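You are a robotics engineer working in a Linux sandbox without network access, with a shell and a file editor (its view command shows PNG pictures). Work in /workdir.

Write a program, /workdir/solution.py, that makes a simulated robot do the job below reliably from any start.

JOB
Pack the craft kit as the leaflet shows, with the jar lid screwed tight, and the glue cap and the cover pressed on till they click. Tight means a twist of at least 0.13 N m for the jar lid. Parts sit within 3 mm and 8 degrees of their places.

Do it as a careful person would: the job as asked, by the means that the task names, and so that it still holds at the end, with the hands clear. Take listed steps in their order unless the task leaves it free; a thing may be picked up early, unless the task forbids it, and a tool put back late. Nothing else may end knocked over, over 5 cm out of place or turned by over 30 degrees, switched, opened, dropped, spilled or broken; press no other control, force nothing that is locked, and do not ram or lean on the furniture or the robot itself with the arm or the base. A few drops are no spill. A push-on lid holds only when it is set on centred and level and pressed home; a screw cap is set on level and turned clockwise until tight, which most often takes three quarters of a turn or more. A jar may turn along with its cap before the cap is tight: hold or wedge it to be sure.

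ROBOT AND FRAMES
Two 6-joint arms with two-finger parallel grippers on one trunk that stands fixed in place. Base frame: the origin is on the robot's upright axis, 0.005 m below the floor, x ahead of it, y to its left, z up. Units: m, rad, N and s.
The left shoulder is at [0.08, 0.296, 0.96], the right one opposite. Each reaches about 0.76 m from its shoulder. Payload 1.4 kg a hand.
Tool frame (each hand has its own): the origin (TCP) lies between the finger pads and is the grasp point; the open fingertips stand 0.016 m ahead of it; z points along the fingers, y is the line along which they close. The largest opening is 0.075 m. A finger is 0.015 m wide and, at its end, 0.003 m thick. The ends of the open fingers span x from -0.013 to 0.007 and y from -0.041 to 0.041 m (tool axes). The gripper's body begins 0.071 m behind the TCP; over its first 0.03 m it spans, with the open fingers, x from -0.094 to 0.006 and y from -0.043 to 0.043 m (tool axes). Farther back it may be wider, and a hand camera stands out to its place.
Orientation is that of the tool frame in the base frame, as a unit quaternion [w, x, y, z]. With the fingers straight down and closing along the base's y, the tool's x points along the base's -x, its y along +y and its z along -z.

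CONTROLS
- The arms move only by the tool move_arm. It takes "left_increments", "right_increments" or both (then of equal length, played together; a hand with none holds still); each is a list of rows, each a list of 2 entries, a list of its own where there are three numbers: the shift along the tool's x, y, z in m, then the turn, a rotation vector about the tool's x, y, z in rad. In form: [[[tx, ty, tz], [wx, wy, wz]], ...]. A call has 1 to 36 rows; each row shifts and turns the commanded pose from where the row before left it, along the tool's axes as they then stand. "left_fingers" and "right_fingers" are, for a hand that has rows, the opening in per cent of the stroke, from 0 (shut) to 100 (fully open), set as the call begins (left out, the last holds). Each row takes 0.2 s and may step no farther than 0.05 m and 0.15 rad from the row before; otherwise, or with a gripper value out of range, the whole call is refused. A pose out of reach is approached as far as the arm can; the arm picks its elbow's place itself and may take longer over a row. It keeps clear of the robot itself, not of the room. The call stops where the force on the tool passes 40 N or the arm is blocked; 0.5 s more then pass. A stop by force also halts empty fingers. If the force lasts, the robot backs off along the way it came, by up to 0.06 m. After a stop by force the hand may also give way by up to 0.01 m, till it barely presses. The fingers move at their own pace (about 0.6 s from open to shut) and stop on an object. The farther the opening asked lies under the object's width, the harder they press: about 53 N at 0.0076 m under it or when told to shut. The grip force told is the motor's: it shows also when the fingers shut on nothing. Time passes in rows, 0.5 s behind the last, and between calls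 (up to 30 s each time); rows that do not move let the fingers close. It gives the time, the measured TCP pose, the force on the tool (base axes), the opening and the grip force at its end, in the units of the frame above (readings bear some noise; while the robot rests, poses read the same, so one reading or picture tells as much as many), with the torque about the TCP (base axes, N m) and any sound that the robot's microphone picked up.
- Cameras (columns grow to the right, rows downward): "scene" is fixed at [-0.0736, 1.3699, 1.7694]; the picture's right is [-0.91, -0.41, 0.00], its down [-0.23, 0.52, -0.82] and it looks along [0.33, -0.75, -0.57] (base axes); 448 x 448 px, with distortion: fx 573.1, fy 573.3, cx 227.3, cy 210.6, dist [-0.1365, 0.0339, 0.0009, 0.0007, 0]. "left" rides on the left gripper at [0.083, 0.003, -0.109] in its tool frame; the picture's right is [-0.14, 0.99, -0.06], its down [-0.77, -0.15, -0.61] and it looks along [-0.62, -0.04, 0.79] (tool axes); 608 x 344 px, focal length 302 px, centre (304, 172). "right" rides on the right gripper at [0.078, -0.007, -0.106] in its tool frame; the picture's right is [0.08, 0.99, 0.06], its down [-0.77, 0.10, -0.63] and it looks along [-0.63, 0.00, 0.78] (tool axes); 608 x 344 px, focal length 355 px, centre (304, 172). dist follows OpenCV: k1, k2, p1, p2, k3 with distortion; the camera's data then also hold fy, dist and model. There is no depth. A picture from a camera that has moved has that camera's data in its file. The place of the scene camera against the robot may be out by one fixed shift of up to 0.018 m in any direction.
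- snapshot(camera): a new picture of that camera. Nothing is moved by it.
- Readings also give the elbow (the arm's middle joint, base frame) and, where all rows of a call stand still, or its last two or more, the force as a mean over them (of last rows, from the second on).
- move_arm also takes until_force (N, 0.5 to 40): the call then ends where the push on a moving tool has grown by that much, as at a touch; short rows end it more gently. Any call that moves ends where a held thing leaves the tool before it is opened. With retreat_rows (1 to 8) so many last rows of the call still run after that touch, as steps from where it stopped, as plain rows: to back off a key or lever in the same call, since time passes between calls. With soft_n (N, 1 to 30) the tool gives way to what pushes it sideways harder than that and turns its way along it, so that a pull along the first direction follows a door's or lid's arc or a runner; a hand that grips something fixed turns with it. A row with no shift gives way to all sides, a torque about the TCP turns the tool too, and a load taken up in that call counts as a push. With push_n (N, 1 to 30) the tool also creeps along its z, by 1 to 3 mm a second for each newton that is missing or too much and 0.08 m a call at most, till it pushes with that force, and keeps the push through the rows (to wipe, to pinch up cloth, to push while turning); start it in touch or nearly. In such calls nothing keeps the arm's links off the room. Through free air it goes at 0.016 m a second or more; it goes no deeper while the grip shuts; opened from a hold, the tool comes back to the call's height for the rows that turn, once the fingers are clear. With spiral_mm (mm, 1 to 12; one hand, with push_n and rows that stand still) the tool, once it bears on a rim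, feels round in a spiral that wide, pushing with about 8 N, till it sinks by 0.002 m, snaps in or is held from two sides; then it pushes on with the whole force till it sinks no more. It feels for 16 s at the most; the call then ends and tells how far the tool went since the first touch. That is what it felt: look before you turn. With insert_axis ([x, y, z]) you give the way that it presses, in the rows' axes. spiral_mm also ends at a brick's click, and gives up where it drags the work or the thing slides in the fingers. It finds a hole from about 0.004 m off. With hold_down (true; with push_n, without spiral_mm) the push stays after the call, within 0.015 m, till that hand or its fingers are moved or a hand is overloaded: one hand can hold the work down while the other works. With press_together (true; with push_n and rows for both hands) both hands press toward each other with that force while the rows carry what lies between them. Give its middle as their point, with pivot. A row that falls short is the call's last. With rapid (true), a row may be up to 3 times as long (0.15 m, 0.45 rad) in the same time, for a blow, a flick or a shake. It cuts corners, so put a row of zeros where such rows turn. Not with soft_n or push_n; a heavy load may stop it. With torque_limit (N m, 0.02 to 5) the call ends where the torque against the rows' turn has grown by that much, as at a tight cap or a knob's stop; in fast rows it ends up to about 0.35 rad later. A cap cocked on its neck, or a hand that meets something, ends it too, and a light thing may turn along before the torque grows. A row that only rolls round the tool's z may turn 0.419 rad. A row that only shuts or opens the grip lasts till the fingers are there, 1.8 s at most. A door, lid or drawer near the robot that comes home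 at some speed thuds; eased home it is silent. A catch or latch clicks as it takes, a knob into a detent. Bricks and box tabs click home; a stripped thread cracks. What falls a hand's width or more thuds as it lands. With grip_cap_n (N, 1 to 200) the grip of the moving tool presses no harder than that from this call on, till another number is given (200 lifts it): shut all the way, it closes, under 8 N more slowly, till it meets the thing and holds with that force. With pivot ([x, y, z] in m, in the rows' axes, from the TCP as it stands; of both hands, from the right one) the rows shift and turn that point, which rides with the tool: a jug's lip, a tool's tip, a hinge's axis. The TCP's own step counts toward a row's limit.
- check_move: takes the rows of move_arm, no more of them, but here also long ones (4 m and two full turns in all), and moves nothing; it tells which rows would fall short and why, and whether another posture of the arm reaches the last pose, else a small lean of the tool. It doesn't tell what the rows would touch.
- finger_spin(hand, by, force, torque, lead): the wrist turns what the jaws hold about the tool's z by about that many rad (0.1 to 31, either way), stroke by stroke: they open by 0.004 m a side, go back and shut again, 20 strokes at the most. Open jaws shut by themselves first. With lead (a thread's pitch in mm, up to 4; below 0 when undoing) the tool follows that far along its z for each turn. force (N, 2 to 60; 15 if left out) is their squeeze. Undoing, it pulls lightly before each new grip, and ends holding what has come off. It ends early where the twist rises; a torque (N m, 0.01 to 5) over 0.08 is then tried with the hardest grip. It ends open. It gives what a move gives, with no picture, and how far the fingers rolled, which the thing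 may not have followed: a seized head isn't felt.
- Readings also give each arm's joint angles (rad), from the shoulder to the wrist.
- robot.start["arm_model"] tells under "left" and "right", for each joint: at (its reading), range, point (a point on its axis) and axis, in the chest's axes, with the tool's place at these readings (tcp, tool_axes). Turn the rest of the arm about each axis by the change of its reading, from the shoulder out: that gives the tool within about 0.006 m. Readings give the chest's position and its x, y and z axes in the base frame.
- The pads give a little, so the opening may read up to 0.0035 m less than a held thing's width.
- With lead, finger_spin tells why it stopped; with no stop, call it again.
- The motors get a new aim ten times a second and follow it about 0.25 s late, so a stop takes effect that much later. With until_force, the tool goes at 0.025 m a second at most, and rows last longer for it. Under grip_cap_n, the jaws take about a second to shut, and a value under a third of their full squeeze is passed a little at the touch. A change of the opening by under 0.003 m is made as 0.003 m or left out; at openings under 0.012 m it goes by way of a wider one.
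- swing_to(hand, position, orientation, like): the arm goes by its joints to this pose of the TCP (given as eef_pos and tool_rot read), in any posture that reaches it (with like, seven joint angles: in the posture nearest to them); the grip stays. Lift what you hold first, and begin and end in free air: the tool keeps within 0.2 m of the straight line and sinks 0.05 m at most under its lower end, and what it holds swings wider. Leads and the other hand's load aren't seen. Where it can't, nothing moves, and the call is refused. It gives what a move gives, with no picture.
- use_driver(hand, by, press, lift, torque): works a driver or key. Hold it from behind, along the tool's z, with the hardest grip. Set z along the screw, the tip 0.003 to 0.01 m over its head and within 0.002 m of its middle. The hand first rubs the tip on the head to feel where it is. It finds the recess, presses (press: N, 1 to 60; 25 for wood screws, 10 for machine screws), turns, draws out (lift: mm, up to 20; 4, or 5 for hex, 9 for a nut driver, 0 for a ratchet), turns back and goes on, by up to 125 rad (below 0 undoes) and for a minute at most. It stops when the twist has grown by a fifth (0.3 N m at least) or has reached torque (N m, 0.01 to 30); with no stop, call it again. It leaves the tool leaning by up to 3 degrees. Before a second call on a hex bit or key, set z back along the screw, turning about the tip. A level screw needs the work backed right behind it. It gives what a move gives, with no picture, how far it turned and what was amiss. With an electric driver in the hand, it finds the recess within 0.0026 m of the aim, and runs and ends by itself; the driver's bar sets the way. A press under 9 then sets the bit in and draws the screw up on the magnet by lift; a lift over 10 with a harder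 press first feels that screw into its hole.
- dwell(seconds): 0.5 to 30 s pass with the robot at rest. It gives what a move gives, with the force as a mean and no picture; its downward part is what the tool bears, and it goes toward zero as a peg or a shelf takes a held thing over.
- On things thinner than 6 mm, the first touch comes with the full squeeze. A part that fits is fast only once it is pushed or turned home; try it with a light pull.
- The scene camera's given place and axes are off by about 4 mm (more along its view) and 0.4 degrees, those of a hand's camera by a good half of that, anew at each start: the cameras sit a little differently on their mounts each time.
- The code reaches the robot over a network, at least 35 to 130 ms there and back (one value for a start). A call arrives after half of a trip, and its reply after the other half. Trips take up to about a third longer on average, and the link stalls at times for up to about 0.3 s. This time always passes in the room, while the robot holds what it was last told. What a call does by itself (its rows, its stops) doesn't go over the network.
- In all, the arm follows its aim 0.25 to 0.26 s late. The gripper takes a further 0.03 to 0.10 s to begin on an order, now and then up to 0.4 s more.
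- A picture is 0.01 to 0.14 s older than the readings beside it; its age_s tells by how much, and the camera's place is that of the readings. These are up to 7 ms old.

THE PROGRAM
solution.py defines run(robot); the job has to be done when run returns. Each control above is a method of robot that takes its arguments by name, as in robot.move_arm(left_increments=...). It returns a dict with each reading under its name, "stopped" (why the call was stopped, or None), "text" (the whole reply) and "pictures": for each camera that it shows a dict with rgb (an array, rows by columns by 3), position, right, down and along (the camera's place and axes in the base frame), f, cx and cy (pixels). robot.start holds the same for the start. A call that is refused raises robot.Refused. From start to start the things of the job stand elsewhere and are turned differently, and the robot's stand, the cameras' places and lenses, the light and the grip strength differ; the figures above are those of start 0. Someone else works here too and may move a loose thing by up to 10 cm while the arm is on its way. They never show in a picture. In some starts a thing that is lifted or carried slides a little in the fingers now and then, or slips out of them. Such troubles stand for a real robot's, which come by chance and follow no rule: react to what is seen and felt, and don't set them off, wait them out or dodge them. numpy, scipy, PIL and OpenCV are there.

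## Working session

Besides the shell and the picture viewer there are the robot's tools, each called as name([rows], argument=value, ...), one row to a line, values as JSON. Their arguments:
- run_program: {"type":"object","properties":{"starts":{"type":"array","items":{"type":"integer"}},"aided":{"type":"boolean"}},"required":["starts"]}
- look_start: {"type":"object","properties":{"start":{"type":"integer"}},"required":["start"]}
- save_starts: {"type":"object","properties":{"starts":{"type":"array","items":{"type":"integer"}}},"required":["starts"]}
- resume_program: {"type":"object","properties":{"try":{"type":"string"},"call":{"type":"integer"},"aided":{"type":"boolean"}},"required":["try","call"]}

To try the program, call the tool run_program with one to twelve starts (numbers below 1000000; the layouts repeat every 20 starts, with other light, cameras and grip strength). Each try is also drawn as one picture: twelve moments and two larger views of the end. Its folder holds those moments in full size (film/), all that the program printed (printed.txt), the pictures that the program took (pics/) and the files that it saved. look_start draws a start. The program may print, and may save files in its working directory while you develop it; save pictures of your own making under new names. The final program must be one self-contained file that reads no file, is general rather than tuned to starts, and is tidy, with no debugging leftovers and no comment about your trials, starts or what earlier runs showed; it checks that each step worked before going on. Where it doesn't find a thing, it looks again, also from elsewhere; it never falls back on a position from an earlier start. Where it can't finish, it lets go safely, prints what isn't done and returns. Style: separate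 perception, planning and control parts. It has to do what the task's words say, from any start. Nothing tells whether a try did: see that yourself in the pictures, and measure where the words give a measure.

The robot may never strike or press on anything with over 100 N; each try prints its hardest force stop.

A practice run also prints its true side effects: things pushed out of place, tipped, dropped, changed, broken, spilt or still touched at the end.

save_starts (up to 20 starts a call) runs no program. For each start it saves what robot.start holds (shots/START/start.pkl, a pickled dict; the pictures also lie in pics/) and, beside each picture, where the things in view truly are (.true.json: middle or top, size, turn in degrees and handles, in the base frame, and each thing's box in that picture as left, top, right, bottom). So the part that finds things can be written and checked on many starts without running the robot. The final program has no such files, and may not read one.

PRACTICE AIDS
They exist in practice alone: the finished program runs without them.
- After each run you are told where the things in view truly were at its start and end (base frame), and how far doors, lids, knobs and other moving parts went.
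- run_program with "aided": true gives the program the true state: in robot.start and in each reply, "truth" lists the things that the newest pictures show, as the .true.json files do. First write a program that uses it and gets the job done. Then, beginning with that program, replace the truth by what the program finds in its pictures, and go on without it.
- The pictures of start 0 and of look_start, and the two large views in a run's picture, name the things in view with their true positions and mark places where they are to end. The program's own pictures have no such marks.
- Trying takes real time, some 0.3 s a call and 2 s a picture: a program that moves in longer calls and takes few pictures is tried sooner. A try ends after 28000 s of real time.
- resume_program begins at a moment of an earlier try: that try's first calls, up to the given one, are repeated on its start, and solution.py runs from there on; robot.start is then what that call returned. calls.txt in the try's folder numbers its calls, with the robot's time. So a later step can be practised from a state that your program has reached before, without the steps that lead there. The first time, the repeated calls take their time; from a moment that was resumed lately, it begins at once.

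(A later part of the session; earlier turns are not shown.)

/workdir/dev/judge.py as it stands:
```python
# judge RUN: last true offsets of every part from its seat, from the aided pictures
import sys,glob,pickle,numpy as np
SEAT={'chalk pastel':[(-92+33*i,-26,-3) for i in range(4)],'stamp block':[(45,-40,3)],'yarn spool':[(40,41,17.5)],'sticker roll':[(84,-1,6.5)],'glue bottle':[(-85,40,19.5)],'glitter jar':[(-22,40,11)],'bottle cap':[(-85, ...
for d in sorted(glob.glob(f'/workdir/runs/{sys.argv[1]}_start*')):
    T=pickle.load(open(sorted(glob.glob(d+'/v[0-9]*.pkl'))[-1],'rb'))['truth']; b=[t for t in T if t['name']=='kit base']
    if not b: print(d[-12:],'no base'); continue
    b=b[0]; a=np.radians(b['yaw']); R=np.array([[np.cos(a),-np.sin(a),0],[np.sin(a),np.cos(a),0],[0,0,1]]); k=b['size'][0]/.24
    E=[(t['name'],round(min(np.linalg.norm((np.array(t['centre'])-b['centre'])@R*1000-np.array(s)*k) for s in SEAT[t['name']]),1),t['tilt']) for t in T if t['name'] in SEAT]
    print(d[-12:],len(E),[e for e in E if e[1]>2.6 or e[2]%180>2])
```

```bash
cd /workdir && sed -n '636,735p' runs/066_start304/log.txt | grep -vE "fit [0-9]+ (orange|yellow|grey|pink|glue|glitter|jar|cover|sticker|stamp)" | cut -c1-170 | head -75
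```

```text
 DONE stamp TRUE [ 0.4 -0.2] z[-0.5 25.5] tilt0 yaw-179.0
MOVE @211 spool seat right lean21 w34 cost1.0 [ 548.2 -463.8] [473.1  55. ] cpu61
  #212 move l n15 t321.3 [ 243.5  271.2 1041.3] F [ 1.5 -0.4  1.5] Mz 0.02 o 0.02  
  #213 move r n14 t324.7 [ 547.9 -462.   825.2] F [-1.8  1.   1.1] Mz 0.01 o 0.047  
  #214 pic 83
    fit 83 spool q0.61 c0.93 sh1.00 n170 [-0.7 15.2 -1.7 -0.   0.  -0. ]
SETBACK the spool has moved
  #215 move r n2 t325.9 [ 547.9 -462.   825.2] F [-1.1  0.4  0.6] Mz 0.03 o 0.047  
  #216 move r n8 t328.0 [ 547.5 -461.7  863.8] F [ 0.1  0.7 -2.1] Mz 0.02 o 0.047  
MOVE @216 spool seat right lean21 w34 cost0.8 [ 547.5 -448.6] [473.1  55. ] cpu61
  #217 move r n9 t330.7 [ 550.9 -438.5  826.6] F [-0.2 -0.5  1.5] Mz 0.02 o 0.047  
  #218 pic 84
    fit 84 spool q0.59 c0.93 sh1.00 n170 [ 0.7  1.1 -2.3 -0.1 -0.1  0. ]
  #219 move r n2 t331.9 [ 552.5 -438.8  815.7] F [-2.2  0.   1.9] Mz 0.06 o 0.047  
  #220 pic 85
    fit 85 spool q0.66 c0.93 sh1.00 n170 [-0.3  0.1 -2.1 -0.1 -0.1  0. ]
  #221 move r n11 t334.8 [ 560.7 -445.4  782.8] F [-5.   1.2 -0.5] Mz 0.0 o 0.047 {'until_force': 22} 
  #222 move r n3 t336.0 [ 558.7 -446.4  781. ] F [ 4.8 -1.7 -1.7] Mz -0.02 o 0.047 {'until_force': 22} 
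  #223 move r n3 t337.1 [ 559.6 -446.2  783.3] F [-0.3  0.6 -1.4] Mz -0.02 o 0.047 {'until_force': 22} 
  #224 move r n3 t339.1 [ 560.6 -446.3  785.4] F [-0.2  0.3  0.4] Mz -0.01 o 0.0311 {'grip_cap_n': 25} 
  #225 pic 86
    fit 86 spool q0.70 c0.69 sh0.68 n115 [ 0.6 -1.   0.8 -0.1 -0.1 -0. ]
    fit 86 spool q0.71 c0.69 sh0.68 n115 [ 0.  -0.   0.  -0.1 -0.1 -0. ]
    fit 86 spool q0.71 c0.69 sh0.68 n115 [ 0. -0.  0. -0. -0. -0.]
  #226 move r n8 t341.5 [ 558.1 -445.2  808.2] F [ 3.2 -0.6 -1.6] Mz 0.06 o 0.0311  
  #227 pic 87
    fit 87 spool q0.73 c0.69 sh0.68 n115 [ 0.1 -0.3 -0.1 -0.  -0.  -0. ]
    fit 87 spool q0.73 c0.69 sh0.68 n115 [ 0.1 -0.3 -0.1 -0.1 -0.1 -0. ]
    dep 0.18
  #228 move r n24 t347.1 [480.9  62.  850.4] F [-5.2 -3.7 -0.6] Mz 0.0 o 0.0311  
  #229 pic 88
    fit 88 base q0.34 c1.00 sh0.10 n120 [-12.   -3.8  -3.3   0.    0.3  -0.1]
    fit 88 base q0.76 c1.00 sh0.11 n137 [-13.9  13.   -1.1   0.1  -0.1   0.2]
    fit 88 base q0.33 c1.00 sh0.17 n201 [2.7 2.2 4.3 0.2 0.1 3.9]
SETBACK lost sight of the spool or its seat
  #230 move r n7 t349.6 [480.7  61.3 878.3] F [-3.4 -1.6 -1.5] Mz 0.03 o 0.0311  
  #231 move r n24 t355.0 [ 554.6 -447.6  815. ] F [ 1.3 -0.4  1.1] Mz 0.02 o 0.0311  
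  #232 pic 89
    fit 89 spool q0.73 c0.68 sh0.68 n114 [-0.1 -0.   0.  -0.  -0.   0. ]
    fit 89 spool q0.73 c0.68 sh0.68 n114 [-0.1 -0.   0.1 -0.1 -0.1  0. ]
    dep 0.10
  #233 move r n8 t357.3 [ 558.6 -446.1  792.1] F [-3.5  1.1  1.5] Mz 0.02 o 0.0311 {'until_force': 22} 
  #234 move r n6 t359.1 [ 560.3 -447.7  784.5] F [0.6 0.8 1.3] Mz -0.01 o 0.0311  
  #235 move r n2 t360.3 [ 561.1 -447.7  784.7] F [-1.3  0.5  0.9] Mz 0.0 o 0.047  
  #236 move r n10 t362.8 [ 553.4 -438.8  822. ] F [ 2.3 -1.5 -1.5] Mz 0.02 o 0.047  
  #237 pic 90
    fit 90 spool q0.64 c0.92 sh1.00 n170 [ 3.3  1.  -1.1 -0.1 -0.1  0. ]
  #238 move r n15 t366.6 [ 245.1 -271.7 1041.4] F [2.5 1.3 0.8] Mz -0.06 o 0.0192  
  #239 move l n8 t368.9 [311.1 269.9 976.1] F [-0.7 -0.1  2. ] Mz -0.02 o 0.003  
  #240 pic 91
  #241 move l n8 t371.2 [223.  219.2 977.3] F [0.6 0.6 0.3] Mz -0.04 o 0.003  
  #242 pic 92
  #243 move l n12 t374.2 [316.8 203.4 975.5] F [-2.1 -0.9 -2. ] Mz -0.04 o 0.003  
  #244 pic 93
  #245 move l n9 t376.7 [382.7 232.  976.4] F [-2.4  0.  -1.1] Mz -0.01 o 0.003  
  #246 pic 94
  #247 move l n7 t378.8 [457.9 170.7 976.4] F [-0.1 -0.1 -0.5] Mz -0.06 o 0.003  
  #248 pic 95
  #249 move l n9 t381.4 [409.9 -23.5 978.1] F [-5.9  4.7 -3.6] Mz 0.03 o 0.003  
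  #250 pic 96
  #251 move l n9 t383.9 [455.4 171.3 978.5] F [ 4.2 -0.4  1.1] Mz 0.01 o 0.003  
  #252 pic 97
  #253 move l n12 t387.0 [380.8  10.7 947.2] F [-3.9  3.2 -1.8] Mz 0.02 o 0.003  
  #254 pic 98
  #255 move l n12 t390.1 [ 246.3  273.3 1042.1] F [ 0.8 -1.5  1. ] Mz 0.02 o 0.02  
  #256 move r n8 t392.3 [ 311.7 -265.9  976.8] F [-1.2  0.5  1.2] Mz 0.0 o 0.0044  
  #257 pic 99
  #258 move r n8 t394.6 [ 221.5 -221.8  977.3] F [-1.  -1.  -0.5] Mz -0.04 o 0.0044  
  #259 pic 100
  #260 move r n12 t397.6 [ 320.1 -201.8  975.4] F [-3.  0. -1.] Mz 0.04 o 0.0044  
  #261 pic 101
  #262 move r n9 t400.1 [ 380.9 -232.9  977.5] F [2.  0.5 1.7] Mz 0.03 o 0.0044  
  #263 pic 102
  #264 move r n7 t402.2 [ 460.5 -171.4  975.2] F [-3.  -0.5 -0.2] Mz 0.01 o 0.0044  
  #265 pic 103
```

```bash
cd /workdir && sed -n '565,616p' runs/064_start286/log.txt | grep -vE "fit [0-9]+ (orange|yellow|grey|pink|glue|glitter|jar|cover|sticker|stamp)" | cut -c1-170 | tail -32; cat dev/show.py
```

```text
    fit 90 spool q0.60 c0.08 sh0.75 n117 [-2.2  2.6  2.8  8.3  6.5 -0. ]
    fit 90 spool q0.58 c0.07 sh0.76 n116 [-2.1  3.4 -0.5 -2.  -1.6  0. ]
    fit 90 spool q0.51 c0.59 sh0.67 n104 [ 1.  -1.6  5.2  1.4  1.1 -0. ]
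    fit 90 spool q0.44 c0.15 sh0.77 n116 [ 1.1 -2.4 -0.7 -2.3 -1.8  0. ]
    fit 90 spool q0.62 c0.08 sh0.75 n117 [ 1.4 -1.7  6.7 -1.7 -1.3  0. ]
    fit 90 spool q0.55 c0.01 sh0.69 n83 [ 3.7 -4.2  3.1  0.6  0.5  0. ]
    fit 90 spool q0.54 c0.08 sh0.78 n119 [ 3.3 -4.2  4.4  0.5  0.4 -0. ]
    fit 90 spool q0.39 c0.00 sh0.71 n125 [ 5.5 -6.5  3.6 -2.  -1.5  0. ]
    fit 90 spool q0.44 c0.01 sh0.77 n114 [-0.1  0.9  3.7 -2.9 -2.3 -0. ]
    fit 90 spool q0.36 c0.00 sh0.75 n117 [ 0.1 -0.3  6.3 -1.3 -1.   0. ]
    fit 90 spool q0.40 c0.00 sh0.69 n84 [ 0.8 -1.7  0.4  6.5  5.1 -0. ]
    fit 90 spool q0.35 c0.00 sh0.77 n121 [ 4.  -4.6  2.4 -0.3 -0.2 -0. ]
    fit 90 spool q0.33 c0.00 sh0.71 n124 [-0.8  1.  -0.7  1.8  1.4 -0. ]
    fit 90 spool q0.36 c0.00 sh0.78 n117 [ 3.5 -5.1  0.7 -1.7 -1.3  0. ]
    fit 90 spool q0.36 c0.00 sh0.85 n103 [-5.8  6.5 -3.4  1.   0.8 -0. ]
    fit 90 spool q0.31 c0.00 sh0.72 n87 [-1.3  2.   2.1  5.8  4.6 -0. ]
    fit 90 spool q0.33 c0.00 sh0.76 n120 [ 0.6 -1.2  4.2 -2.8 -2.2  0. ]
    fit 90 spool q0.31 c0.00 sh0.87 n151 [-1.4  0.9 -5.9  2.3  1.8 -0. ]
    fit 90 spool q0.31 c0.00 sh0.80 n122 [ 2.2 -2.3 -2.6 -4.7 -3.7  0. ]
    fit 90 spool q0.77 c0.08 sh0.74 n117 [-0.  0.  0.  0.  0.  0.]
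    fit 90 spool q0.60 c0.08 sh0.74 n117 [ 1.3 -1.9 -0.7  0.   0.   0. ]
 gauge [-1.5  1.7 32.2 31.  24.5  0. ] TRUE [5.7 9.4] z[18.2 76.2] tilt40 yaw125.0
  #244 move l n9 t368.7 [375.3 -95.6 832.7] F [0.1 0.  1.6] Mz 0.05 o 0.0306 {'until_force': 22} 
  #245 move l n2 t369.7 [376.8 -96.6 832.7] F [-2.6  0.7  1.4] Mz 0.04 o 0.0306 {'until_force': 22} 
  #246 move l n2 t370.7 [375.9 -97.7 833.4] F [-0.6 -0.8  0.4] Mz -0.01 o 0.0306 {'until_force': 22} 
  #247 pic 91
    fit 91 base q0.32 c1.00 sh0.38 n285 [-1.   0.2  3.9 -1.6 -1.   0.4]
    fit 91 base q0.30 c1.00 sh0.38 n287 [-1.3 -0.   3.8 -1.2 -1.1  1.1]
    fit 91 base q0.39 c1.00 sh0.42 n315 [-6.3 -0.2  5.4 -0.3 -0.3  0.4]
SETBACK lost sight of the spool or its seat
  #248 move l n7 t373.4 [375.6 -98.5 864.5] F [ 1.3 -0.5 -3. ] Mz 0.0 o 0.0306  
  #249 move l n17 t377.4 [600.5 153.8 819. ] F [0.2 0.2 2. ] Mz -0.01 o 0.0306  
# show.py run pic... : pictures with the fits drawn in
from models import *
import sys
d=glob.glob(f'/workdir/runs/{sys.argv[1]}*')[0]; F=[]; f=open(d+'/fits.pkl','rb'); ALL=[s for p in PARTS+[BASE] for s in p.stances]; N={p.name:p for p in ALL}
try:
    while 1: F.append(pickle.load(f))
except EOFError: pass
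ims=[]; ids=sys.argv[2:]; k=1.5 if len(ids) in(1,2,4) else 1
for i in map(int,ids):
    s=pickle.load(open(f'{d}/v{abs(i):03d}.pkl','rb')); s['pic']['rgb']=cv2.imdecode(s['pic']['rgb'],1); v=View(s['pic'],s['st'],s['cam'])
    im=cv2.resize(s['pic']['rgb'][:,:,::-1],None,fx=k,fy=k,interpolation=cv2.INTER_CUBIC)
    for j,n,p,size in F:
        if j==i: draw(v,N[n].shape,size,v.camera@p,im,k,(0,0,255) if n=='base' else (255,0,0))
    im=im[::-1,::-1].copy(); cv2.putText(im,str(i),(4,16),0,.6,(0,0,255),2); ims.append(im)
c=len(ids) if len(ids)<3 else 2 if k>1 else 3
while len(ims)%c: ims.append(ims[0]*0)
cv2.imwrite('/workdir/v/a.png',np.vstack([np.hstack(ims[i:i+c]) for i in range(0,len(ims),c)]))
```

run_program(starts=[309,310,311,312,313,314,315,316,317,318,319,320], aided=true)

```text
start 309: the program ran to its end; ended at 964 s after 634 calls; force stops 0; side effects: none; picture: runs/067_start309/film.png
truly, at the start (base frame, m): kit base middle [0.566, 0.092, 0.755], turned -93.0 degrees; chalk pastel middle [0.46, -0.1, 0.742], turned -180.0 degrees; chalk pastel middle [0.509, 0.262, 0.742], turned 179.0 degrees; chalk pastel middle [0.35, -0.044, 0.742], turned -72.0 degrees; chalk pastel middle [0.703, 0.172, 0.742], turned -157.0 degrees; glue bottle middle [0.458, 0.108, 0.764], turned -84.0 degrees; glitter jar middle [0.475, 0.315, 0.756], turned 70.0 degrees; yarn spool middle [0.452, 0.198, 0.755], turned -25.0 degrees; sticker roll middle [0.692, 0.349, 0.745], turned 176.0 degrees; stamp block middle [0.437, -0.017, 0.748], turned 172.0 degrees; bottle cap middle [0.371, 0.459, 0.745], turned 105.0 degrees; jar lid middle [0.593, 0.482, 0.74], turned -100.0 degrees; kit cover middle [0.605, -0.267, 0.785], turned 137.0 degrees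; venus ball middle [0.376, 0.731, 0.76], turned -51.0 degrees; saturn ball middle [0.435, 0.71, 0.764], turned -67.0 degrees; neptune ball middle [0.343, 0.783, 0.763], turned -48.0 degrees
truly, at the end (base frame, m): kit base middle [0.382, 0.052, 0.755], turned -92.0 degrees; chalk pastel middle [0.359, 0.142, 0.752], turned -92.0 degrees; chalk pastel middle [0.358, 0.109, 0.752], turned 88.0 degrees; chalk pastel middle [0.357, 0.077, 0.752], turned -92.0 degrees; chalk pastel middle [0.357, 0.045, 0.752], turned -91.0 degrees; glue bottle middle [0.423, 0.133, 0.774], turned -88.0 degrees; glitter jar middle [0.421, 0.072, 0.766], turned -3.0 degrees; yarn spool middle [0.42, 0.012, 0.772], turned -92.0 degrees; sticker roll middle [0.379, -0.03, 0.761], turned 80.0 degrees; stamp block middle [0.342, 0.009, 0.758], turned 88.0 degrees; bottle cap middle [0.423, 0.133, 0.799], turned 73.0 degrees; jar lid middle [0.421, 0.072, 0.785], turned 70.0 degrees; kit cover middle [0.382, 0.052, 0.79], turned -92.0 degrees

start 310: the program ran to its end; ended at 800 s after 518 calls; force stops 0; side effects: none; picture: runs/067_start310/film.png
truly, at the start (base frame, m): kit base middle [0.517, -0.05, 0.762], turned -91.0 degrees; chalk pastel middle [0.369, -0.134, 0.75], turned 132.0 degrees; chalk pastel middle [0.333, -0.265, 0.75], turned -46.0 degrees; chalk pastel middle [0.486, 0.182, 0.75], turned 173.0 degrees; chalk pastel middle [0.635, -0.148, 0.75], turned -28.0 degrees; glue bottle middle [0.386, -0.432, 0.772], turned 36.0 degrees; glitter jar middle [0.646, -0.056, 0.763], turned -103.0 degrees; yarn spool middle [0.406, 0.261, 0.763], turned -49.0 degrees; sticker roll middle [0.357, -0.062, 0.752], turned 43.0 degrees;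 stamp block middle [0.417, 0.079, 0.756], turned 46.0 degrees; bottle cap middle [0.431, -0.273, 0.752], turned 143.0 degrees; jar lid middle [0.343, 0.035, 0.748], turned 124.0 degrees; kit cover middle [0.623, -0.411, 0.792], turned -122.0 degrees
truly, at the end (base frame, m): kit base middle [0.442, -0.266, 0.762], turned -106.0 degrees; chalk pastel middle [0.442, -0.174, 0.76], turned 74.0 degrees; chalk pastel middle [0.433, -0.205, 0.76], turned -106.0 degrees; chalk pastel middle [0.424, -0.236, 0.76], turned 74.0 degrees; chalk pastel middle [0.417, -0.266, 0.76], turned -106.0 degrees; glue bottle middle [0.502, -0.199, 0.781], turned 78.0 degrees; glitter jar middle [0.485, -0.257, 0.773], turned 171.0 degrees; yarn spool middle [0.469, -0.314, 0.779], turned -111.0 degrees; sticker roll middle [0.419, -0.343, 0.769], turned -80.0 degrees; stamp block middle [0.394, -0.297, 0.765], turned -16.0 degrees; bottle cap middle [0.502, -0.199, 0.806], turned 155.0 degrees; jar lid middle [0.485, -0.257, 0.792], turned -145.0 degrees; kit cover middle [0.442, -0.266, 0.797], turned -106.0 degrees; venus ball middle [0.453, 0.546, 0.768], turned -85.0 degrees
the glue cap has moved
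the grey chalk isn't where it was

start 311: the program ran to its end; ended at 806 s after 523 calls; force stops 0; side effects: none; picture: runs/067_start311/film.png
truly, at the start (base frame, m): kit base middle [0.492, -0.108, 0.758], turned -96.0 degrees; chalk pastel middle [0.581, 0.105, 0.745], turned -8.0 degrees; chalk pastel middle [0.68, -0.034, 0.745], turned 81.0 degrees; chalk pastel middle [0.409, 0.105, 0.745], turned -175.0 degrees; chalk pastel middle [0.343, -0.44, 0.745], turned 157.0 degrees; glue bottle middle [0.488, 0.13, 0.767], turned 30.0 degrees; glitter jar middle [0.527, -0.304, 0.759], turned 40.0 degrees; yarn spool middle [0.501, 0.228, 0.758], turned 24.0 degrees; sticker roll middle [0.328, -0.007, 0.747], turned 90.0 degrees; stamp block middle [0.336, 0.084, 0.751], turned 148.0 degrees; bottle cap middle [0.618, 0.213, 0.747], turned -84.0 degrees; jar lid middle [0.347, -0.193, 0.743], turned 52.0 degrees; kit cover middle [0.532, -0.473, 0.788], turned 169.0 degrees; venus ball middle [0.408, 0.556, 0.763], turned -89.0 degrees; saturn ball middle [0.484, 0.511, 0.767], turned -90.0 degrees; neptune ball middle [0.423, 0.615, 0.765], turned -95.0 degrees
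truly, at the end (base frame, m): kit base middle [0.424, -0.148, 0.758], turned -98.0 degrees; chalk pastel middle [0.412, -0.055, 0.755], turned -98.0 degrees; chalk pastel middle [0.408, -0.087, 0.755], turned 82.0 degrees; chalk pastel middle [0.403, -0.12, 0.755], turned 82.0 degrees; chalk pastel middle [0.398, -0.152, 0.755], turned -98.0 degrees; glue bottle middle [0.477, -0.071, 0.777], turned 19.0 degrees; glitter jar middle [0.467, -0.133, 0.769], turned 17.0 degrees; yarn spool middle [0.458, -0.193, 0.775], turned 16.0 degrees; sticker roll middle [0.411, -0.231, 0.764], turned -32.0 degrees; stamp block middle [0.379, -0.188, 0.761], turned 82.0 degrees; bottle cap middle [0.477, -0.07, 0.803], turned -150.0 degrees; jar lid middle [0.467, -0.133, 0.788], turned -52.0 degrees; kit cover middle [0.424, -0.148, 0.793], turned -98.0 degrees; venus ball middle [0.408, 0.556, 0.763], turned -89.0 degrees; saturn ball middle [0.484, 0.511, 0.767], turned -90.0 degrees

start 312: the program ran to its end; ended at 946 s after 630 calls; force stops 0; side effects: none; picture: runs/067_start312/film.png
truly, at the start (base frame, m): kit base middle [0.462, -0.082, 0.768], turned -94.0 degrees; chalk pastel middle [0.323, -0.348, 0.756], turned -103.0 degrees; chalk pastel middle [0.313, -0.595, 0.756], turned 42.0 degrees; chalk pastel middle [0.597, -0.133, 0.756], turned 115.0 degrees; chalk pastel middle [0.474, -0.286, 0.756], turned 84.0 degrees; glue bottle middle [0.611, -0.296, 0.777], turned 109.0 degrees; glitter jar middle [0.337, -0.213, 0.769], turned 169.0 degrees; yarn spool middle [0.304, -0.438, 0.768], turned 131.0 degrees; sticker roll middle [0.613, 0.052, 0.758], turned -138.0 degrees; stamp block middle [0.302, 0.038, 0.761], turned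 143.0 degrees; bottle cap middle [0.342, -0.046, 0.758], turned -63.0 degrees; jar lid middle [0.408, 0.195, 0.754], turned 52.0 degrees; kit cover middle [0.496, -0.453, 0.796], turned -110.0 degrees
truly, at the end (base frame, m): kit base middle [0.363, -0.066, 0.768], turned -93.0 degrees; chalk pastel middle [0.343, 0.021, 0.765], turned -93.0 degrees; chalk pastel middle [0.342, -0.01, 0.765], turned 87.0 degrees; chalk pastel middle [0.34, -0.041, 0.765], turned 87.0 degrees; chalk pastel middle [0.339, -0.071, 0.765], turned 87.0 degrees; glue bottle middle [0.405, 0.011, 0.786], turned 173.0 degrees; glitter jar middle [0.402, -0.048, 0.778], turned 133.0 degrees; yarn spool middle [0.4, -0.106, 0.784], turned -106.0 degrees; sticker roll middle [0.358, -0.144, 0.774], turned 120.0 degrees; stamp block middle [0.324, -0.106, 0.77], turned 87.0 degrees; bottle cap middle [0.405, 0.011, 0.81], turned -42.0 degrees; jar lid middle [0.402, -0.048, 0.796], turned -18.0 degrees; kit cover middle [0.363, -0.066, 0.801], turned -93.0 degrees; venus ball middle [0.414, 0.429, 0.774], turned -88.0 degrees; neptune ball middle [0.473, 0.447, 0.776], turned -129.0 degrees; saturn ball middle [0.538, 0.405, 0.778], turned -120.0 degrees
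the spool isn't in its seat

start 313: the program ran to its end; ended at 815 s after 524 calls; force stops 0; side effects: none; picture: runs/067_start313/film.png
truly, at the start (base frame, m): kit base middle [0.538, -0.159, 0.767], turned -89.0 degrees; chalk pastel middle [0.374, 0.12, 0.755], turned -151.0 degrees; chalk pastel middle [0.339, 0.187, 0.755], turned 169.0 degrees; chalk pastel middle [0.601, 0.073, 0.755], turned -99.0 degrees; chalk pastel middle [0.271, 0.03, 0.755], turned -94.0 degrees; glue bottle middle [0.499, 0.077, 0.776], turned 171.0 degrees; glitter jar middle [0.669, -0.013, 0.768], turned -9.0 degrees; yarn spool middle [0.219, -0.343, 0.767], turned -147.0 degrees; sticker roll middle [0.366, -0.042, 0.757], turned 152.0 degrees; stamp block middle [0.31, -0.182, 0.761], turned 3.0 degrees; bottle cap middle [0.392, -0.172, 0.757], turned -6.0 degrees; jar lid middle [0.22, -0.449, 0.753], turned 52.0 degrees; kit cover middle [0.461, -0.484, 0.795], turned -27.0 degrees; venus ball middle [0.308, 0.426, 0.773], turned -122.0 degrees; saturn ball middle [0.379, 0.384, 0.777], turned -82.0 degrees; neptune ball middle [0.343, 0.524, 0.776], turned -95.0 degrees
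truly, at the end (base frame, m): kit base middle [0.417, -0.18, 0.767], turned -77.0 degrees; chalk pastel middle [0.374, -0.103, 0.764], turned -77.0 degrees; chalk pastel middle [0.381, -0.133, 0.764], turned 103.0 degrees; chalk pastel middle [0.388, -0.163, 0.764], turned -77.0 degrees; chalk pastel middle [0.395, -0.192, 0.764], turned -77.0 degrees; glue bottle middle [0.436, -0.096, 0.785], turned 143.0 degrees; glitter jar middle [0.448, -0.153, 0.777], turned -109.0 degrees; yarn spool middle [0.462, -0.209, 0.783], turned -174.0 degrees; sticker roll middle [0.433, -0.256, 0.773], turned 15.0 degrees; stamp block middle [0.39, -0.229, 0.77], turned 13.0 degrees; bottle cap middle [0.436, -0.096, 0.809], turned 7.0 degrees; jar lid middle [0.448, -0.153, 0.795], turned -124.0 degrees; kit cover middle [0.417, -0.18, 0.8], turned 103.0 degrees; saturn ball middle [0.379, 0.384, 0.777], turned -82.0 degrees; jupiter ball middle [0.462, 0.394, 0.783], turned -110.0 degrees; earth ball middle [0.485, 0.464, 0.774], turned -91.0 degrees
the yellow chalk isn't where it was

start 314: the program ran to its end; ended at 898 s after 582 calls; force stops 0; side effects: none; picture: runs/067_start314/film.png
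truly, at the start (base frame, m): kit base middle [0.523, 0.056, 0.764], turned -79.0 degrees; chalk pastel middle [0.697, 0.106, 0.751], turned 3.0 degrees; chalk pastel middle [0.486, -0.156, 0.751], turned -30.0 degrees; chalk pastel middle [0.671, 0.267, 0.751], turned 14.0 degrees; chalk pastel middle [0.443, 0.333, 0.751], turned -59.0 degrees; glue bottle middle [0.365, 0.337, 0.773], turned -33.0 degrees; glitter jar middle [0.482, 0.202, 0.765], turned -79.0 degrees; yarn spool middle [0.385, 0.199, 0.764], turned -137.0 degrees; sticker roll middle [0.546, 0.275, 0.753], turned -34.0 degrees; stamp block middle [0.503, -0.348, 0.757], turned -153.0 degrees; bottle cap middle [0.373, 0.103, 0.753], turned -172.0 degrees; jar lid middle [0.713, 0.019, 0.749], turned -48.0 degrees; kit cover middle [0.684, -0.294, 0.793], turned -69.0 degrees
truly, at the end (base frame, m): kit base middle [0.423, 0.078, 0.764], turned -81.0 degrees; chalk pastel middle [0.385, 0.163, 0.761], turned 99.0 degrees; chalk pastel middle [0.389, 0.131, 0.761], turned -81.0 degrees; chalk pastel middle [0.395, 0.098, 0.761], turned -81.0 degrees; chalk pastel middle [0.4, 0.066, 0.761], turned -81.0 degrees; glue bottle middle [0.45, 0.166, 0.783], turned -31.0 degrees; glitter jar middle [0.459, 0.105, 0.774], turned -48.0 degrees; yarn spool middle [0.468, 0.045, 0.781], turned -176.0 degrees; sticker roll middle [0.434, -0.004, 0.77], turned -93.0 degrees; stamp block middle [0.392, 0.027, 0.767], turned -81.0 degrees; bottle cap middle [0.45, 0.166, 0.808], turned -149.0 degrees; jar lid middle [0.459, 0.105, 0.793], turned -66.0 degrees; kit cover middle [0.423, 0.078, 0.798], turned 98.0 degrees
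the arm doesn't reach
the grey chalk has moved
the grey chalk isn't where it was

start 315: the program ran to its end; ended at 767 s after 503 calls; force stops 0; side effects: none; picture: runs/067_start315/film.png
truly, at the start (base frame, m): kit base middle [0.473, -0.04, 0.763], turned -86.0 degrees; chalk pastel middle [0.429, 0.267, 0.751], turned 172.0 degrees; chalk pastel middle [0.662, 0.132, 0.751], turned -119.0 degrees; chalk pastel middle [0.586, 0.252, 0.751], turned -133.0 degrees; chalk pastel middle [0.658, 0.336, 0.751], turned -97.0 degrees; glue bottle middle [0.294, -0.264, 0.773], turned 129.0 degrees; glitter jar middle [0.604, 0.084, 0.764], turned 111.0 degrees; yarn spool middle [0.605, -0.008, 0.764], turned -65.0 degrees; sticker roll middle [0.361, 0.267, 0.753], turned 143.0 degrees; stamp block middle [0.295, -0.306, 0.757], turned -86.0 degrees; bottle cap middle [0.524, 0.323, 0.753], turned 45.0 degrees; jar lid middle [0.293, -0.078, 0.749], turned -137.0 degrees; kit cover middle [0.465, -0.301, 0.793], turned 177.0 degrees; venus ball middle [0.409, 0.604, 0.769], turned -54.0 degrees; saturn ball middle [0.463, 0.637, 0.773], turned -40.0 degrees; jupiter ball middle [0.563, 0.563, 0.778], turned -69.0 degrees
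truly, at the end (base frame, m): kit base middle [0.391, 0.022, 0.763], turned -86.0 degrees; chalk pastel middle [0.359, 0.108, 0.76], turned 94.0 degrees; chalk pastel middle [0.361, 0.076, 0.76], turned -86.0 degrees; chalk pastel middle [0.365, 0.045, 0.76], turned -86.0 degrees; chalk pastel middle [0.367, 0.013, 0.76], turned -86.0 degrees; glue bottle middle [0.424, 0.106, 0.782], turned 146.0 degrees; glitter jar middle [0.428, 0.045, 0.774], turned 3.0 degrees; yarn spool middle [0.433, -0.015, 0.78], turned -127.0 degrees; sticker roll middle [0.397, -0.059, 0.77], turned 65.0 degrees; stamp block middle [0.356, -0.024, 0.766], turned -86.0 degrees; bottle cap middle [0.424, 0.106, 0.807], turned 44.0 degrees; jar lid middle [0.428, 0.045, 0.793], turned -21.0 degrees; kit cover middle [0.391, 0.022, 0.798], turned -85.0 degrees
the spool isn't where it was
the glitter jar has moved

start 316: the program ran to its end; ended at 902 s after 574 calls; force stops 0; side effects: none; picture: runs/067_start316/film.png
truly, at the start (base frame, m): kit base middle [0.433, 0.037, 0.769], turned 22.0 degrees; chalk pastel middle [0.276, 0.16, 0.756], turned 115.0 degrees; chalk pastel middle [0.506, 0.187, 0.756], turned 111.0 degrees; chalk pastel middle [0.31, 0.304, 0.756], turned 148.0 degrees; chalk pastel middle [0.386, 0.297, 0.756], turned -127.0 degrees; glue bottle middle [0.312, -0.402, 0.779], turned 168.0 degrees; glitter jar middle [0.648, -0.001, 0.77], turned -127.0 degrees; yarn spool middle [0.323, -0.188, 0.77], turned -83.0 degrees; sticker roll middle [0.578, 0.22, 0.759], turned -164.0 degrees; stamp block middle [0.661, 0.068, 0.762], turned -120.0 degrees; bottle cap middle [0.614, 0.158, 0.759], turned -15.0 degrees; jar lid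 middle [0.349, -0.244, 0.754], turned -118.0 degrees; kit cover middle [0.501, -0.268, 0.799], turned 156.0 degrees
truly, at the end (base frame, m): kit base middle [0.396, 0.007, 0.769], turned 21.0 degrees; chalk pastel middle [0.321, -0.05, 0.766], turned 21.0 degrees; chalk pastel middle [0.352, -0.038, 0.766], turned 21.0 degrees; chalk pastel middle [0.382, -0.027, 0.766], turned 21.0 degrees; chalk pastel middle [0.411, -0.015, 0.766], turned -159.0 degrees; glue bottle middle [0.304, 0.013, 0.788], turned -163.0 degrees; glitter jar middle [0.361, 0.035, 0.78], turned 119.0 degrees; yarn spool middle [0.419, 0.058, 0.786], turned -67.0 degrees; sticker roll middle [0.473, 0.035, 0.776], turned 168.0 degrees; stamp block middle [0.451, -0.014, 0.772], turned -69.0 degrees; bottle cap middle [0.304, 0.013, 0.813], turned -93.0 degrees; jar lid middle [0.361, 0.035, 0.799], turned 11.0 degrees; kit cover middle [0.396, 0.006, 0.804], turned -159.0 degrees

start 317: the program ran to its end; ended at 965 s after 640 calls; force stops 0; side effects: none; picture: runs/067_start317/film.png
truly, at the start (base frame, m): kit base middle [0.405, -0.135, 0.763], turned -83.0 degrees; chalk pastel middle [0.211, -0.072, 0.75], turned 46.0 degrees; chalk pastel middle [0.429, 0.109, 0.75], turned 60.0 degrees; chalk pastel middle [0.486, 0.098, 0.75], turned 154.0 degrees; chalk pastel middle [0.537, -0.041, 0.75], turned -38.0 degrees; glue bottle middle [0.231, 0.193, 0.772], turned 124.0 degrees; glitter jar middle [0.318, 0.166, 0.764], turned 92.0 degrees; yarn spool middle [0.207, -0.23, 0.763], turned -139.0 degrees; sticker roll middle [0.379, 0.026, 0.753], turned 156.0 degrees; stamp block middle [0.538, -0.135, 0.756], turned -2.0 degrees; bottle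 cap middle [0.252, 0.08, 0.753], turned -135.0 degrees; jar lid middle [0.293, -0.189, 0.749], turned 83.0 degrees; kit cover middle [0.39, -0.448, 0.792], turned -41.0 degrees; leaflet middle [0.726, -0.103, 0.882], turned -92.0 degrees
truly, at the end (base frame, m): kit base middle [0.451, -0.119, 0.763], turned -83.0 degrees; chalk pastel middle [0.416, -0.034, 0.76], turned 97.0 degrees; chalk pastel middle [0.42, -0.066, 0.76], turned 97.0 degrees; chalk pastel middle [0.424, -0.098, 0.76], turned 97.0 degrees; chalk pastel middle [0.427, -0.129, 0.76], turned -83.0 degrees; glue bottle middle [0.48, -0.033, 0.782], turned 29.0 degrees; glitter jar middle [0.486, -0.093, 0.774], turned 17.0 degrees; yarn spool middle [0.494, -0.153, 0.78], turned -56.0 degrees; sticker roll middle [0.458, -0.199, 0.769], turned 119.0 degrees; stamp block middle [0.418, -0.167, 0.766], turned 7.0 degrees; bottle cap middle [0.48, -0.033, 0.806], turned -47.0 degrees; jar lid middle [0.486, -0.093, 0.792], turned 40.0 degrees; kit cover middle [0.451, -0.119, 0.797], turned 97.0 degrees; venus ball middle [0.295, 0.498, 0.769], turned -98.0 degrees; saturn ball middle [0.375, 0.469, 0.773], turned -101.0 degrees; jupiter ball middle [0.481, 0.478, 0.778], turned -91.0 degrees
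lost sight of the pink chalk or its seat
the base has moved
lost sight of the pink chalk or its seat
the glue cap has moved

start 318: the program ran to its end; ended at 955 s after 572 calls; force stops 0; side effects: none; picture: runs/067_start318/film.png
truly, at the start (base frame, m): kit base middle [0.495, 0.14, 0.764], turned -37.0 degrees; chalk pastel middle [0.691, 0.133, 0.752], turned 119.0 degrees; chalk pastel middle [0.515, -0.231, 0.752], turned -118.0 degrees; chalk pastel middle [0.71, 0.017, 0.752], turned 36.0 degrees; chalk pastel middle [0.546, -0.111, 0.752], turned -164.0 degrees; glue bottle middle [0.352, 0.333, 0.774], turned -147.0 degrees; glitter jar middle [0.401, 0.057, 0.765], turned -148.0 degrees; yarn spool middle [0.456, -0.136, 0.765], turned -21.0 degrees; sticker roll middle [0.276, 0.159, 0.754], turned -147.0 degrees; stamp block middle [0.386, -0.032, 0.758], turned -8.0 degrees; jar lid middle [0.18, 0.225, 0.75], turned -131.0 degrees; kit cover middle [0.747, -0.151, 0.794], turned -171.0 degrees
truly, at the end (base frame, m): kit base middle [0.389, 0.025, 0.764], turned -50.0 degrees; chalk pastel middle [0.313, 0.078, 0.761], turned 130.0 degrees; chalk pastel middle [0.334, 0.054, 0.761], turned -50.0 degrees; chalk pastel middle [0.354, 0.029, 0.761], turned 130.0 degrees; chalk pastel middle [0.375, 0.004, 0.761], turned -50.0 degrees; glue bottle middle [0.367, 0.114, 0.783], turned -142.0 degrees; glitter jar middle [0.407, 0.067, 0.775], turned 149.0 degrees; yarn spool middle [0.445, 0.021, 0.782], turned -1.0 degrees; sticker roll middle [0.44, -0.038, 0.771], turned -136.0 degrees; stamp block middle [0.388, -0.033, 0.767], turned -50.0 degrees; bottle cap middle [0.367, 0.114, 0.808], turned -116.0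 degrees; jar lid middle [0.407, 0.067, 0.794], turned 54.0 degrees; kit cover middle [0.389, 0.025, 0.799], turned -51.0 degrees; saturn ball middle [0.1, 0.548, 0.774], turned -52.0 degrees; venus ball middle [0.039, 0.511, 0.77], turned -44.0 degrees

start 319: the program ran to its end; ended at 713 s after 444 calls; force stops 0; side effects: none; picture: runs/067_start319/film.png
truly, at the start (base frame, m): kit base middle [0.441, 0.102, 0.765], turned -70.0 degrees; chalk pastel middle [0.368, 0.263, 0.752], turned 29.0 degrees; chalk pastel middle [0.416, 0.511, 0.752], turned -107.0 degrees; chalk pastel middle [0.303, -0.129, 0.752], turned -38.0 degrees; chalk pastel middle [0.469, 0.26, 0.752], turned 100.0 degrees; glue bottle middle [0.314, 0.391, 0.774], turned -76.0 degrees; glitter jar middle [0.307, 0.25, 0.766], turned 115.0 degrees; yarn spool middle [0.582, 0.01, 0.765], turned 80.0 degrees; sticker roll middle [0.3, 0.12, 0.754], turned 131.0 degrees; stamp block middle [0.328, -0.333, 0.758], turned -83.0 degrees; bottle cap middle [0.242, 0.428, 0.754], turned -82.0 degrees; jar lid middle [0.441, 0.362, 0.75], turned 143.0 degrees; kit cover middle [0.52, -0.209, 0.794], turned 79.0 degrees; venus ball middle [0.345, 0.707, 0.77], turned -88.0 degrees; jupiter ball middle [0.511, 0.69, 0.779], turned -73.0 degrees; saturn ball middle [0.459, 0.753, 0.774], turned -51.0 degrees
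truly, at the end (base frame, m): kit base middle [0.382, 0.042, 0.765], turned -71.0 degrees; chalk pastel middle [0.33, 0.117, 0.762], turned 109.0 degrees; chalk pastel middle [0.34, 0.087, 0.762], turned -71.0 degrees; chalk pastel middle [0.351, 0.057, 0.762], turned -71.0 degrees; chalk pastel middle [0.361, 0.027, 0.762], turned 109.0 degrees; glue bottle middle [0.392, 0.132, 0.783], turned -128.0 degrees; glitter jar middle [0.411, 0.074, 0.775], turned 122.0 degrees; yarn spool middle [0.431, 0.019, 0.781], turned 60.0 degrees; sticker roll middle [0.407, -0.035, 0.771], turned -38.0 degrees; stamp block middle [0.361, -0.012, 0.767], turned 19.0 degrees; bottle cap middle [0.392, 0.132, 0.808], turned -80.0 degrees; jar lid middle [0.411, 0.074, 0.794], turned 169.0 degrees; kit cover middle [0.382, 0.042, 0.799], turned 109.0 degrees

start 320: the program ran to its end; ended at 1214 s after 737 calls; force stops 0; side effects: none; picture: runs/067_start320/film.png
truly, at the start (base frame, m): kit base middle [0.588, 0.074, 0.764], turned -92.0 degrees; chalk pastel middle [0.464, 0.04, 0.752], turned -100.0 degrees; chalk pastel middle [0.415, -0.121, 0.752], turned 105.0 degrees; chalk pastel middle [0.414, 0.426, 0.752], turned 3.0 degrees; chalk pastel middle [0.472, 0.243, 0.752], turned -157.0 degrees; glue bottle middle [0.67, 0.228, 0.773], turned 165.0 degrees; glitter jar middle [0.417, 0.175, 0.765], turned -108.0 degrees; yarn spool middle [0.345, 0.202, 0.765], turned -150.0 degrees; sticker roll middle [0.47, -0.014, 0.754], turned 114.0 degrees; stamp block middle [0.578, 0.331, 0.758], turned -127.0 degrees; bottle cap middle [0.363, -0.214, 0.754], turned -15.0 degrees; jar lid middle [0.78, -0.135, 0.75], turned 38.0 degrees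; kit cover middle [0.546, -0.215, 0.793], turned -65.0 degrees
truly, at the end (base frame, m): kit base middle [0.382, 0.033, 0.764], turned -87.0 degrees; chalk pastel middle [0.354, 0.119, 0.762], turned -87.0 degrees; chalk pastel middle [0.355, 0.088, 0.762], turned -87.0 degrees; chalk pastel middle [0.357, 0.056, 0.762], turned 93.0 degrees; chalk pastel middle [0.359, 0.025, 0.762], turned -87.0 degrees; glue bottle middle [0.416, 0.115, 0.783], turned 124.0 degrees; glitter jar middle [0.419, 0.056, 0.775], turned -151.0 degrees; yarn spool middle [0.423, -0.003, 0.781], turned -163.0 degrees; sticker roll middle [0.386, -0.046, 0.771], turned 73.0 degrees; stamp block middle [0.347, -0.011, 0.767], turned 93.0 degrees; bottle cap middle [0.416, 0.115, 0.807], turned -35.0 degrees; jar lid middle [0.419, 0.056, 0.793], turned 55.0 degrees; kit cover middle [0.382, 0.033, 0.798], turned -87.0 degrees
the jar lid isn't where it was
the jar lid has slipped out
stopped in row 7 (left hand): the held thing left the tool; the commanded pose is now the measured one
```

```bash
cd /workdir && W=150 dev/summ 067; python dev/judge.py 067
```

```text
== 067_start309 moves 28 gauges 53 sunk 13
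1555:END [] cpu103
== 067_start310 moves 25 gauges 44 sunk 13
194:SETBACK the glue cap has moved 0
275:SETBACK the grey chalk isn't where it was
1274:END [] cpu91
== 067_start311 moves 21 gauges 52 sunk 14
1417:END [] cpu96
== 067_start312 moves 24 gauges 56 sunk 15
569: DOUBT spool False TRUE [ 11.7 -21.8] z[-2.9 36.1] tilt90 yaw210.0
575: DOUBT spool False TRUE [ 11.7 -21.8] z[-2.9 36.1] tilt90 yaw210.0
581: DOUBT spool False TRUE [ 11.7 -21.8] z[-2.9 36.1] tilt90 yaw210.0
588: DOUBT spool False TRUE [ 11.7 -21.8] z[-2.9 36.1] tilt90 yaw210.0
589:SETBACK the spool isn't in its seat
596: DOUBT spool False TRUE [ 11.7 -21.8] z[-2.9 36.1] tilt90 yaw210.0
603: DOUBT spool False TRUE [ 11.7 -21.8] z[-2.9 36.1] tilt90 yaw210.0
1516:END [] cpu97
== 067_start313 moves 22 gauges 52 sunk 15
204:SETBACK the yellow chalk isn't where it was
1280:END [] cpu85
== 067_start314 moves 28 gauges 45 sunk 13
468:SETBACK the arm doesn't reach
476: DOUBT grey chalk False TRUE [-31.5   0.3] z[ 0.2 15.2] tilt0 yaw0.0
484:SETBACK the grey chalk has moved
492:SETBACK the grey chalk isn't where it was
500: DOUBT grey chalk False TRUE [-31.5   0.3] z[ 0.2 15.2] tilt0 yaw0.0
1432: DOUBT grey chalk False TRUE [0.3 0.2] z[ 0.2 15.2] tilt0 yaw0.0
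1530:END [] cpu104
== 067_start315 moves 22 gauges 54 sunk 14
713:SETBACK the spool isn't where it was
721: DOUBT spool False TRUE [170.2  53.8] z[-16.5  24.5] tilt0 yaw-12.0
957:SETBACK the glitter jar has moved
1433:END [] cpu90
== 067_start316 moves 22 gauges 52 sunk 13
1446: DOUBT jar lid False TRUE [ 0.4 -0.2] z[ 0.6 10.6] tilt0 yaw-10.0
1515:END [] cpu93
== 067_start317 moves 23 gauges 73 sunk 16
419:SETBACK lost sight of the pink chalk or its seat
609:SETBACK the base has moved
688:SETBACK lost sight of the pink chalk or its seat
1481:SETBACK the glue cap has moved
1902:END [] cpu113
== 067_start318 moves 26 gauges 45 sunk 13
1469:END [] cpu119
== 067_start319 moves 18 gauges 50 sunk 13
1216:END [] cpu89
== 067_start320 moves 31 gauges 53 sunk 13
1582:SETBACK the jar lid isn't where it was
1620:  !#547 move l n22 t885.8 [392.1 201.1 869.2] F [-1.2  0.6  0.1] Mz 0.07 o 0.0143  heard: thud | stopped in row 7 (left hand): the held thing lef
1621:SETBACK stopped in row 7 (left hand): the held thing left the tool; the commanded pose is now the measured one
1624:SETBACK the jar lid has slipped out
1979:END [] cpu160
067_start309 12 []
067_start310 12 []
067_start311 12 []
067_start312 12 [('kit cover', np.float64(5.6), 2)]
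067_start313 12 []
067_start314 12 []
067_start315 12 []
067_start316 12 []
067_start317 12 []
067_start318 12 []
067_start319 12 []
067_start320 12 []
```

```bash
cd /workdir && sed -n '505,570p' runs/067_start312/log.txt | grep -vE "fit [0-9]+ (orange|yellow|grey|pink|glue|glitter|jar|cover|sticker|stamp)|dep " | cut -c1-150 | tail -42
```

```text
    fit 85 spool q0.37 c0.12 sh0.82 n112 [-0.1 -0.5 -2.2 -0.   0.   0. ]
    fit 85 spool q0.34 c0.68 sh0.73 n124 [ 3.9  2.8  1.3  1.6 -3.1 -0. ]
    fit 85 spool q0.69 c0.47 sh0.67 n110 [ 0.  0.  0.  0. -0. -0.]
    fit 85 spool q0.69 c0.47 sh0.67 n110 [-0. -0. -0.  0. -0. -0.]
 gauge [-0.4 -0.3 23.9 -0.1  0.2  0. ] TRUE [ 1.7 -2.3] z[26.1 66.1] tilt2 yaw-81.0
  #235 move r n7 t344.8 [ 390.5 -106.4  818.6] F [ 0.  -0.2  4. ] Mz 0.0 o 0.0308  
  #236 pic 86
    fit 86 base q0.75 c1.00 sh0.43 n465 [-0.5  0.9 -0.3  0.   0.2  0.2]
    fit 86 spool q0.69 c0.47 sh0.67 n110 [ 0. -0. -0.  0. -0. -0.]
    fit 86 spool q0.69 c0.47 sh0.67 n110 [ 0.1 -0.  -0.   0.  -0.1 -0. ]
    fit 86 spool q0.69 c0.47 sh0.67 n110 [ 0.1 -0.  -0.   0.  -0.1 -0. ]
    fit 86 spool q0.48 c0.51 sh0.68 n112 [ 5.6  3.1 -5.7  0.2 -0.4 -0. ]
    fit 86 spool q0.47 c0.40 sh0.67 n112 [ 1.4  0.8 -1.   0.7 -1.4 -0. ]
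    fit 86 spool q0.44 c0.41 sh0.69 n106 [ 9.4  5.2 -6.9  0.  -0.  -0. ]
    fit 86 spool q0.42 c0.17 sh0.69 n118 [ 4.8  2.6 -3.8  1.4 -2.7 -0. ]
    fit 86 spool q0.69 c0.47 sh0.66 n109 [ 0.  0. -0. -0.  0.  0.]
    fit 86 spool q0.68 c0.47 sh0.67 n110 [-0. -0. -0.  0. -0. -0.]
 gaugeS [-1.4 -0.8 20.7 -0.1  0.1  0. ] TRUE [ 1.7 -3.3] z[22.1 63.1] tilt2 yaw-81.0
  #237 move r n12 t348.2 [ 379.9 -112.4  803.6] F [-3.1 -2.7 10. ] Mz -0.03 o 0.0308  
  #238 pic 87
    fit 87 base q0.73 c1.00 sh0.52 n532 [ 1.   0.3 -1.1  0.  -0.  -0.2]
    fit 87 spool q0.21 c0.05 sh0.67 n110 [ 0.8  0.7 -2.8  0.  -0.1  0. ]
    fit 87 spool q0.28 c0.05 sh0.68 n113 [ 1.7  1.6 -5.2  0.9 -1.7  0. ]
    fit 87 spool q0.28 c0.05 sh0.68 n113 [ 1.7  1.6 -5.2  0.9 -1.7  0. ]
    fit 87 spool q0.28 c0.06 sh0.68 n110 [-1.5 -0.9 -3.7 -0.8  1.5 -0. ]
    fit 87 spool q0.30 c0.06 sh0.65 n109 [ 0.2  1.   6.   0.6 -1.1  0. ]
    fit 87 spool q0.37 c0.11 sh0.75 n108 [-7.7 -2.5 -0.2 -0.3  0.7 -0. ]
    fit 87 spool q0.43 c0.03 sh0.69 n117 [ 3.7  2.6 -0.4 -0.8  1.6 -0. ]
    fit 87 spool q0.42 c0.03 sh0.70 n119 [-0.   0.1 -0.3 -0.3  0.5 -0. ]
    fit 87 spool q0.23 c0.04 sh0.69 n114 [ 1.4  1.1 -3.2  0.  -0.   0. ]
 gaugeS [-18.7  -9.1   7.  -13.1  25.6  -0. ] TRUE [  8.3 -14. ] z[ 6.1 60.1] tilt47 yaw-79.0
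  #239 move r n5 t350.1 [ 380.1 -111.3  803.8] F [ 1.6 -0.2  5.7] Mz 0.03 o 0.0308  
  #240 move r n5 t351.7 [ 380.4 -111.6  803.8] F [-0.4 -1.2  5.1] Mz -0.01 o 0.0308  
  #241 move r n5 t353.3 [ 380.3 -111.2  804. ] F [ 1.  -0.3  3.9] Mz -0.03 o 0.0308  
  #242 move r n2 t354.4 [ 385.9 -108.2  802.3] F [0.7 1.1 0.6] Mz -0.01 o 0.0408  
  #243 move r n9 t356.8 [ 388.7 -107.9  841.4] F [ 0.9  0.2 -1.4] Mz 0.01 o 0.0408  
  #244 pic 88
    fit 88 base q0.71 c1.00 sh0.52 n577 [-0.3 -0.3  1.1 -0.   0.3  0.1]
    fit 88 spool q0.27 c0.21 sh1.00 n165 [-0.7  2.3  4.9 -1.1  0.8 -0. ]
    fit 88 spool q0.26 c0.25 sh1.00 n164 [ 0.5 -0.5  0.   0.  -0.  -0. ]
 DOUBT spool False TRUE [ 11.7 -21.8] z[-2.9 36.1] tilt90 yaw210.0
  #245 move r n16 t361.0 [ 370.3 -141.8  939.1] F [2.2 0.8 1. ] Mz -0.01 o 0.0034  
```

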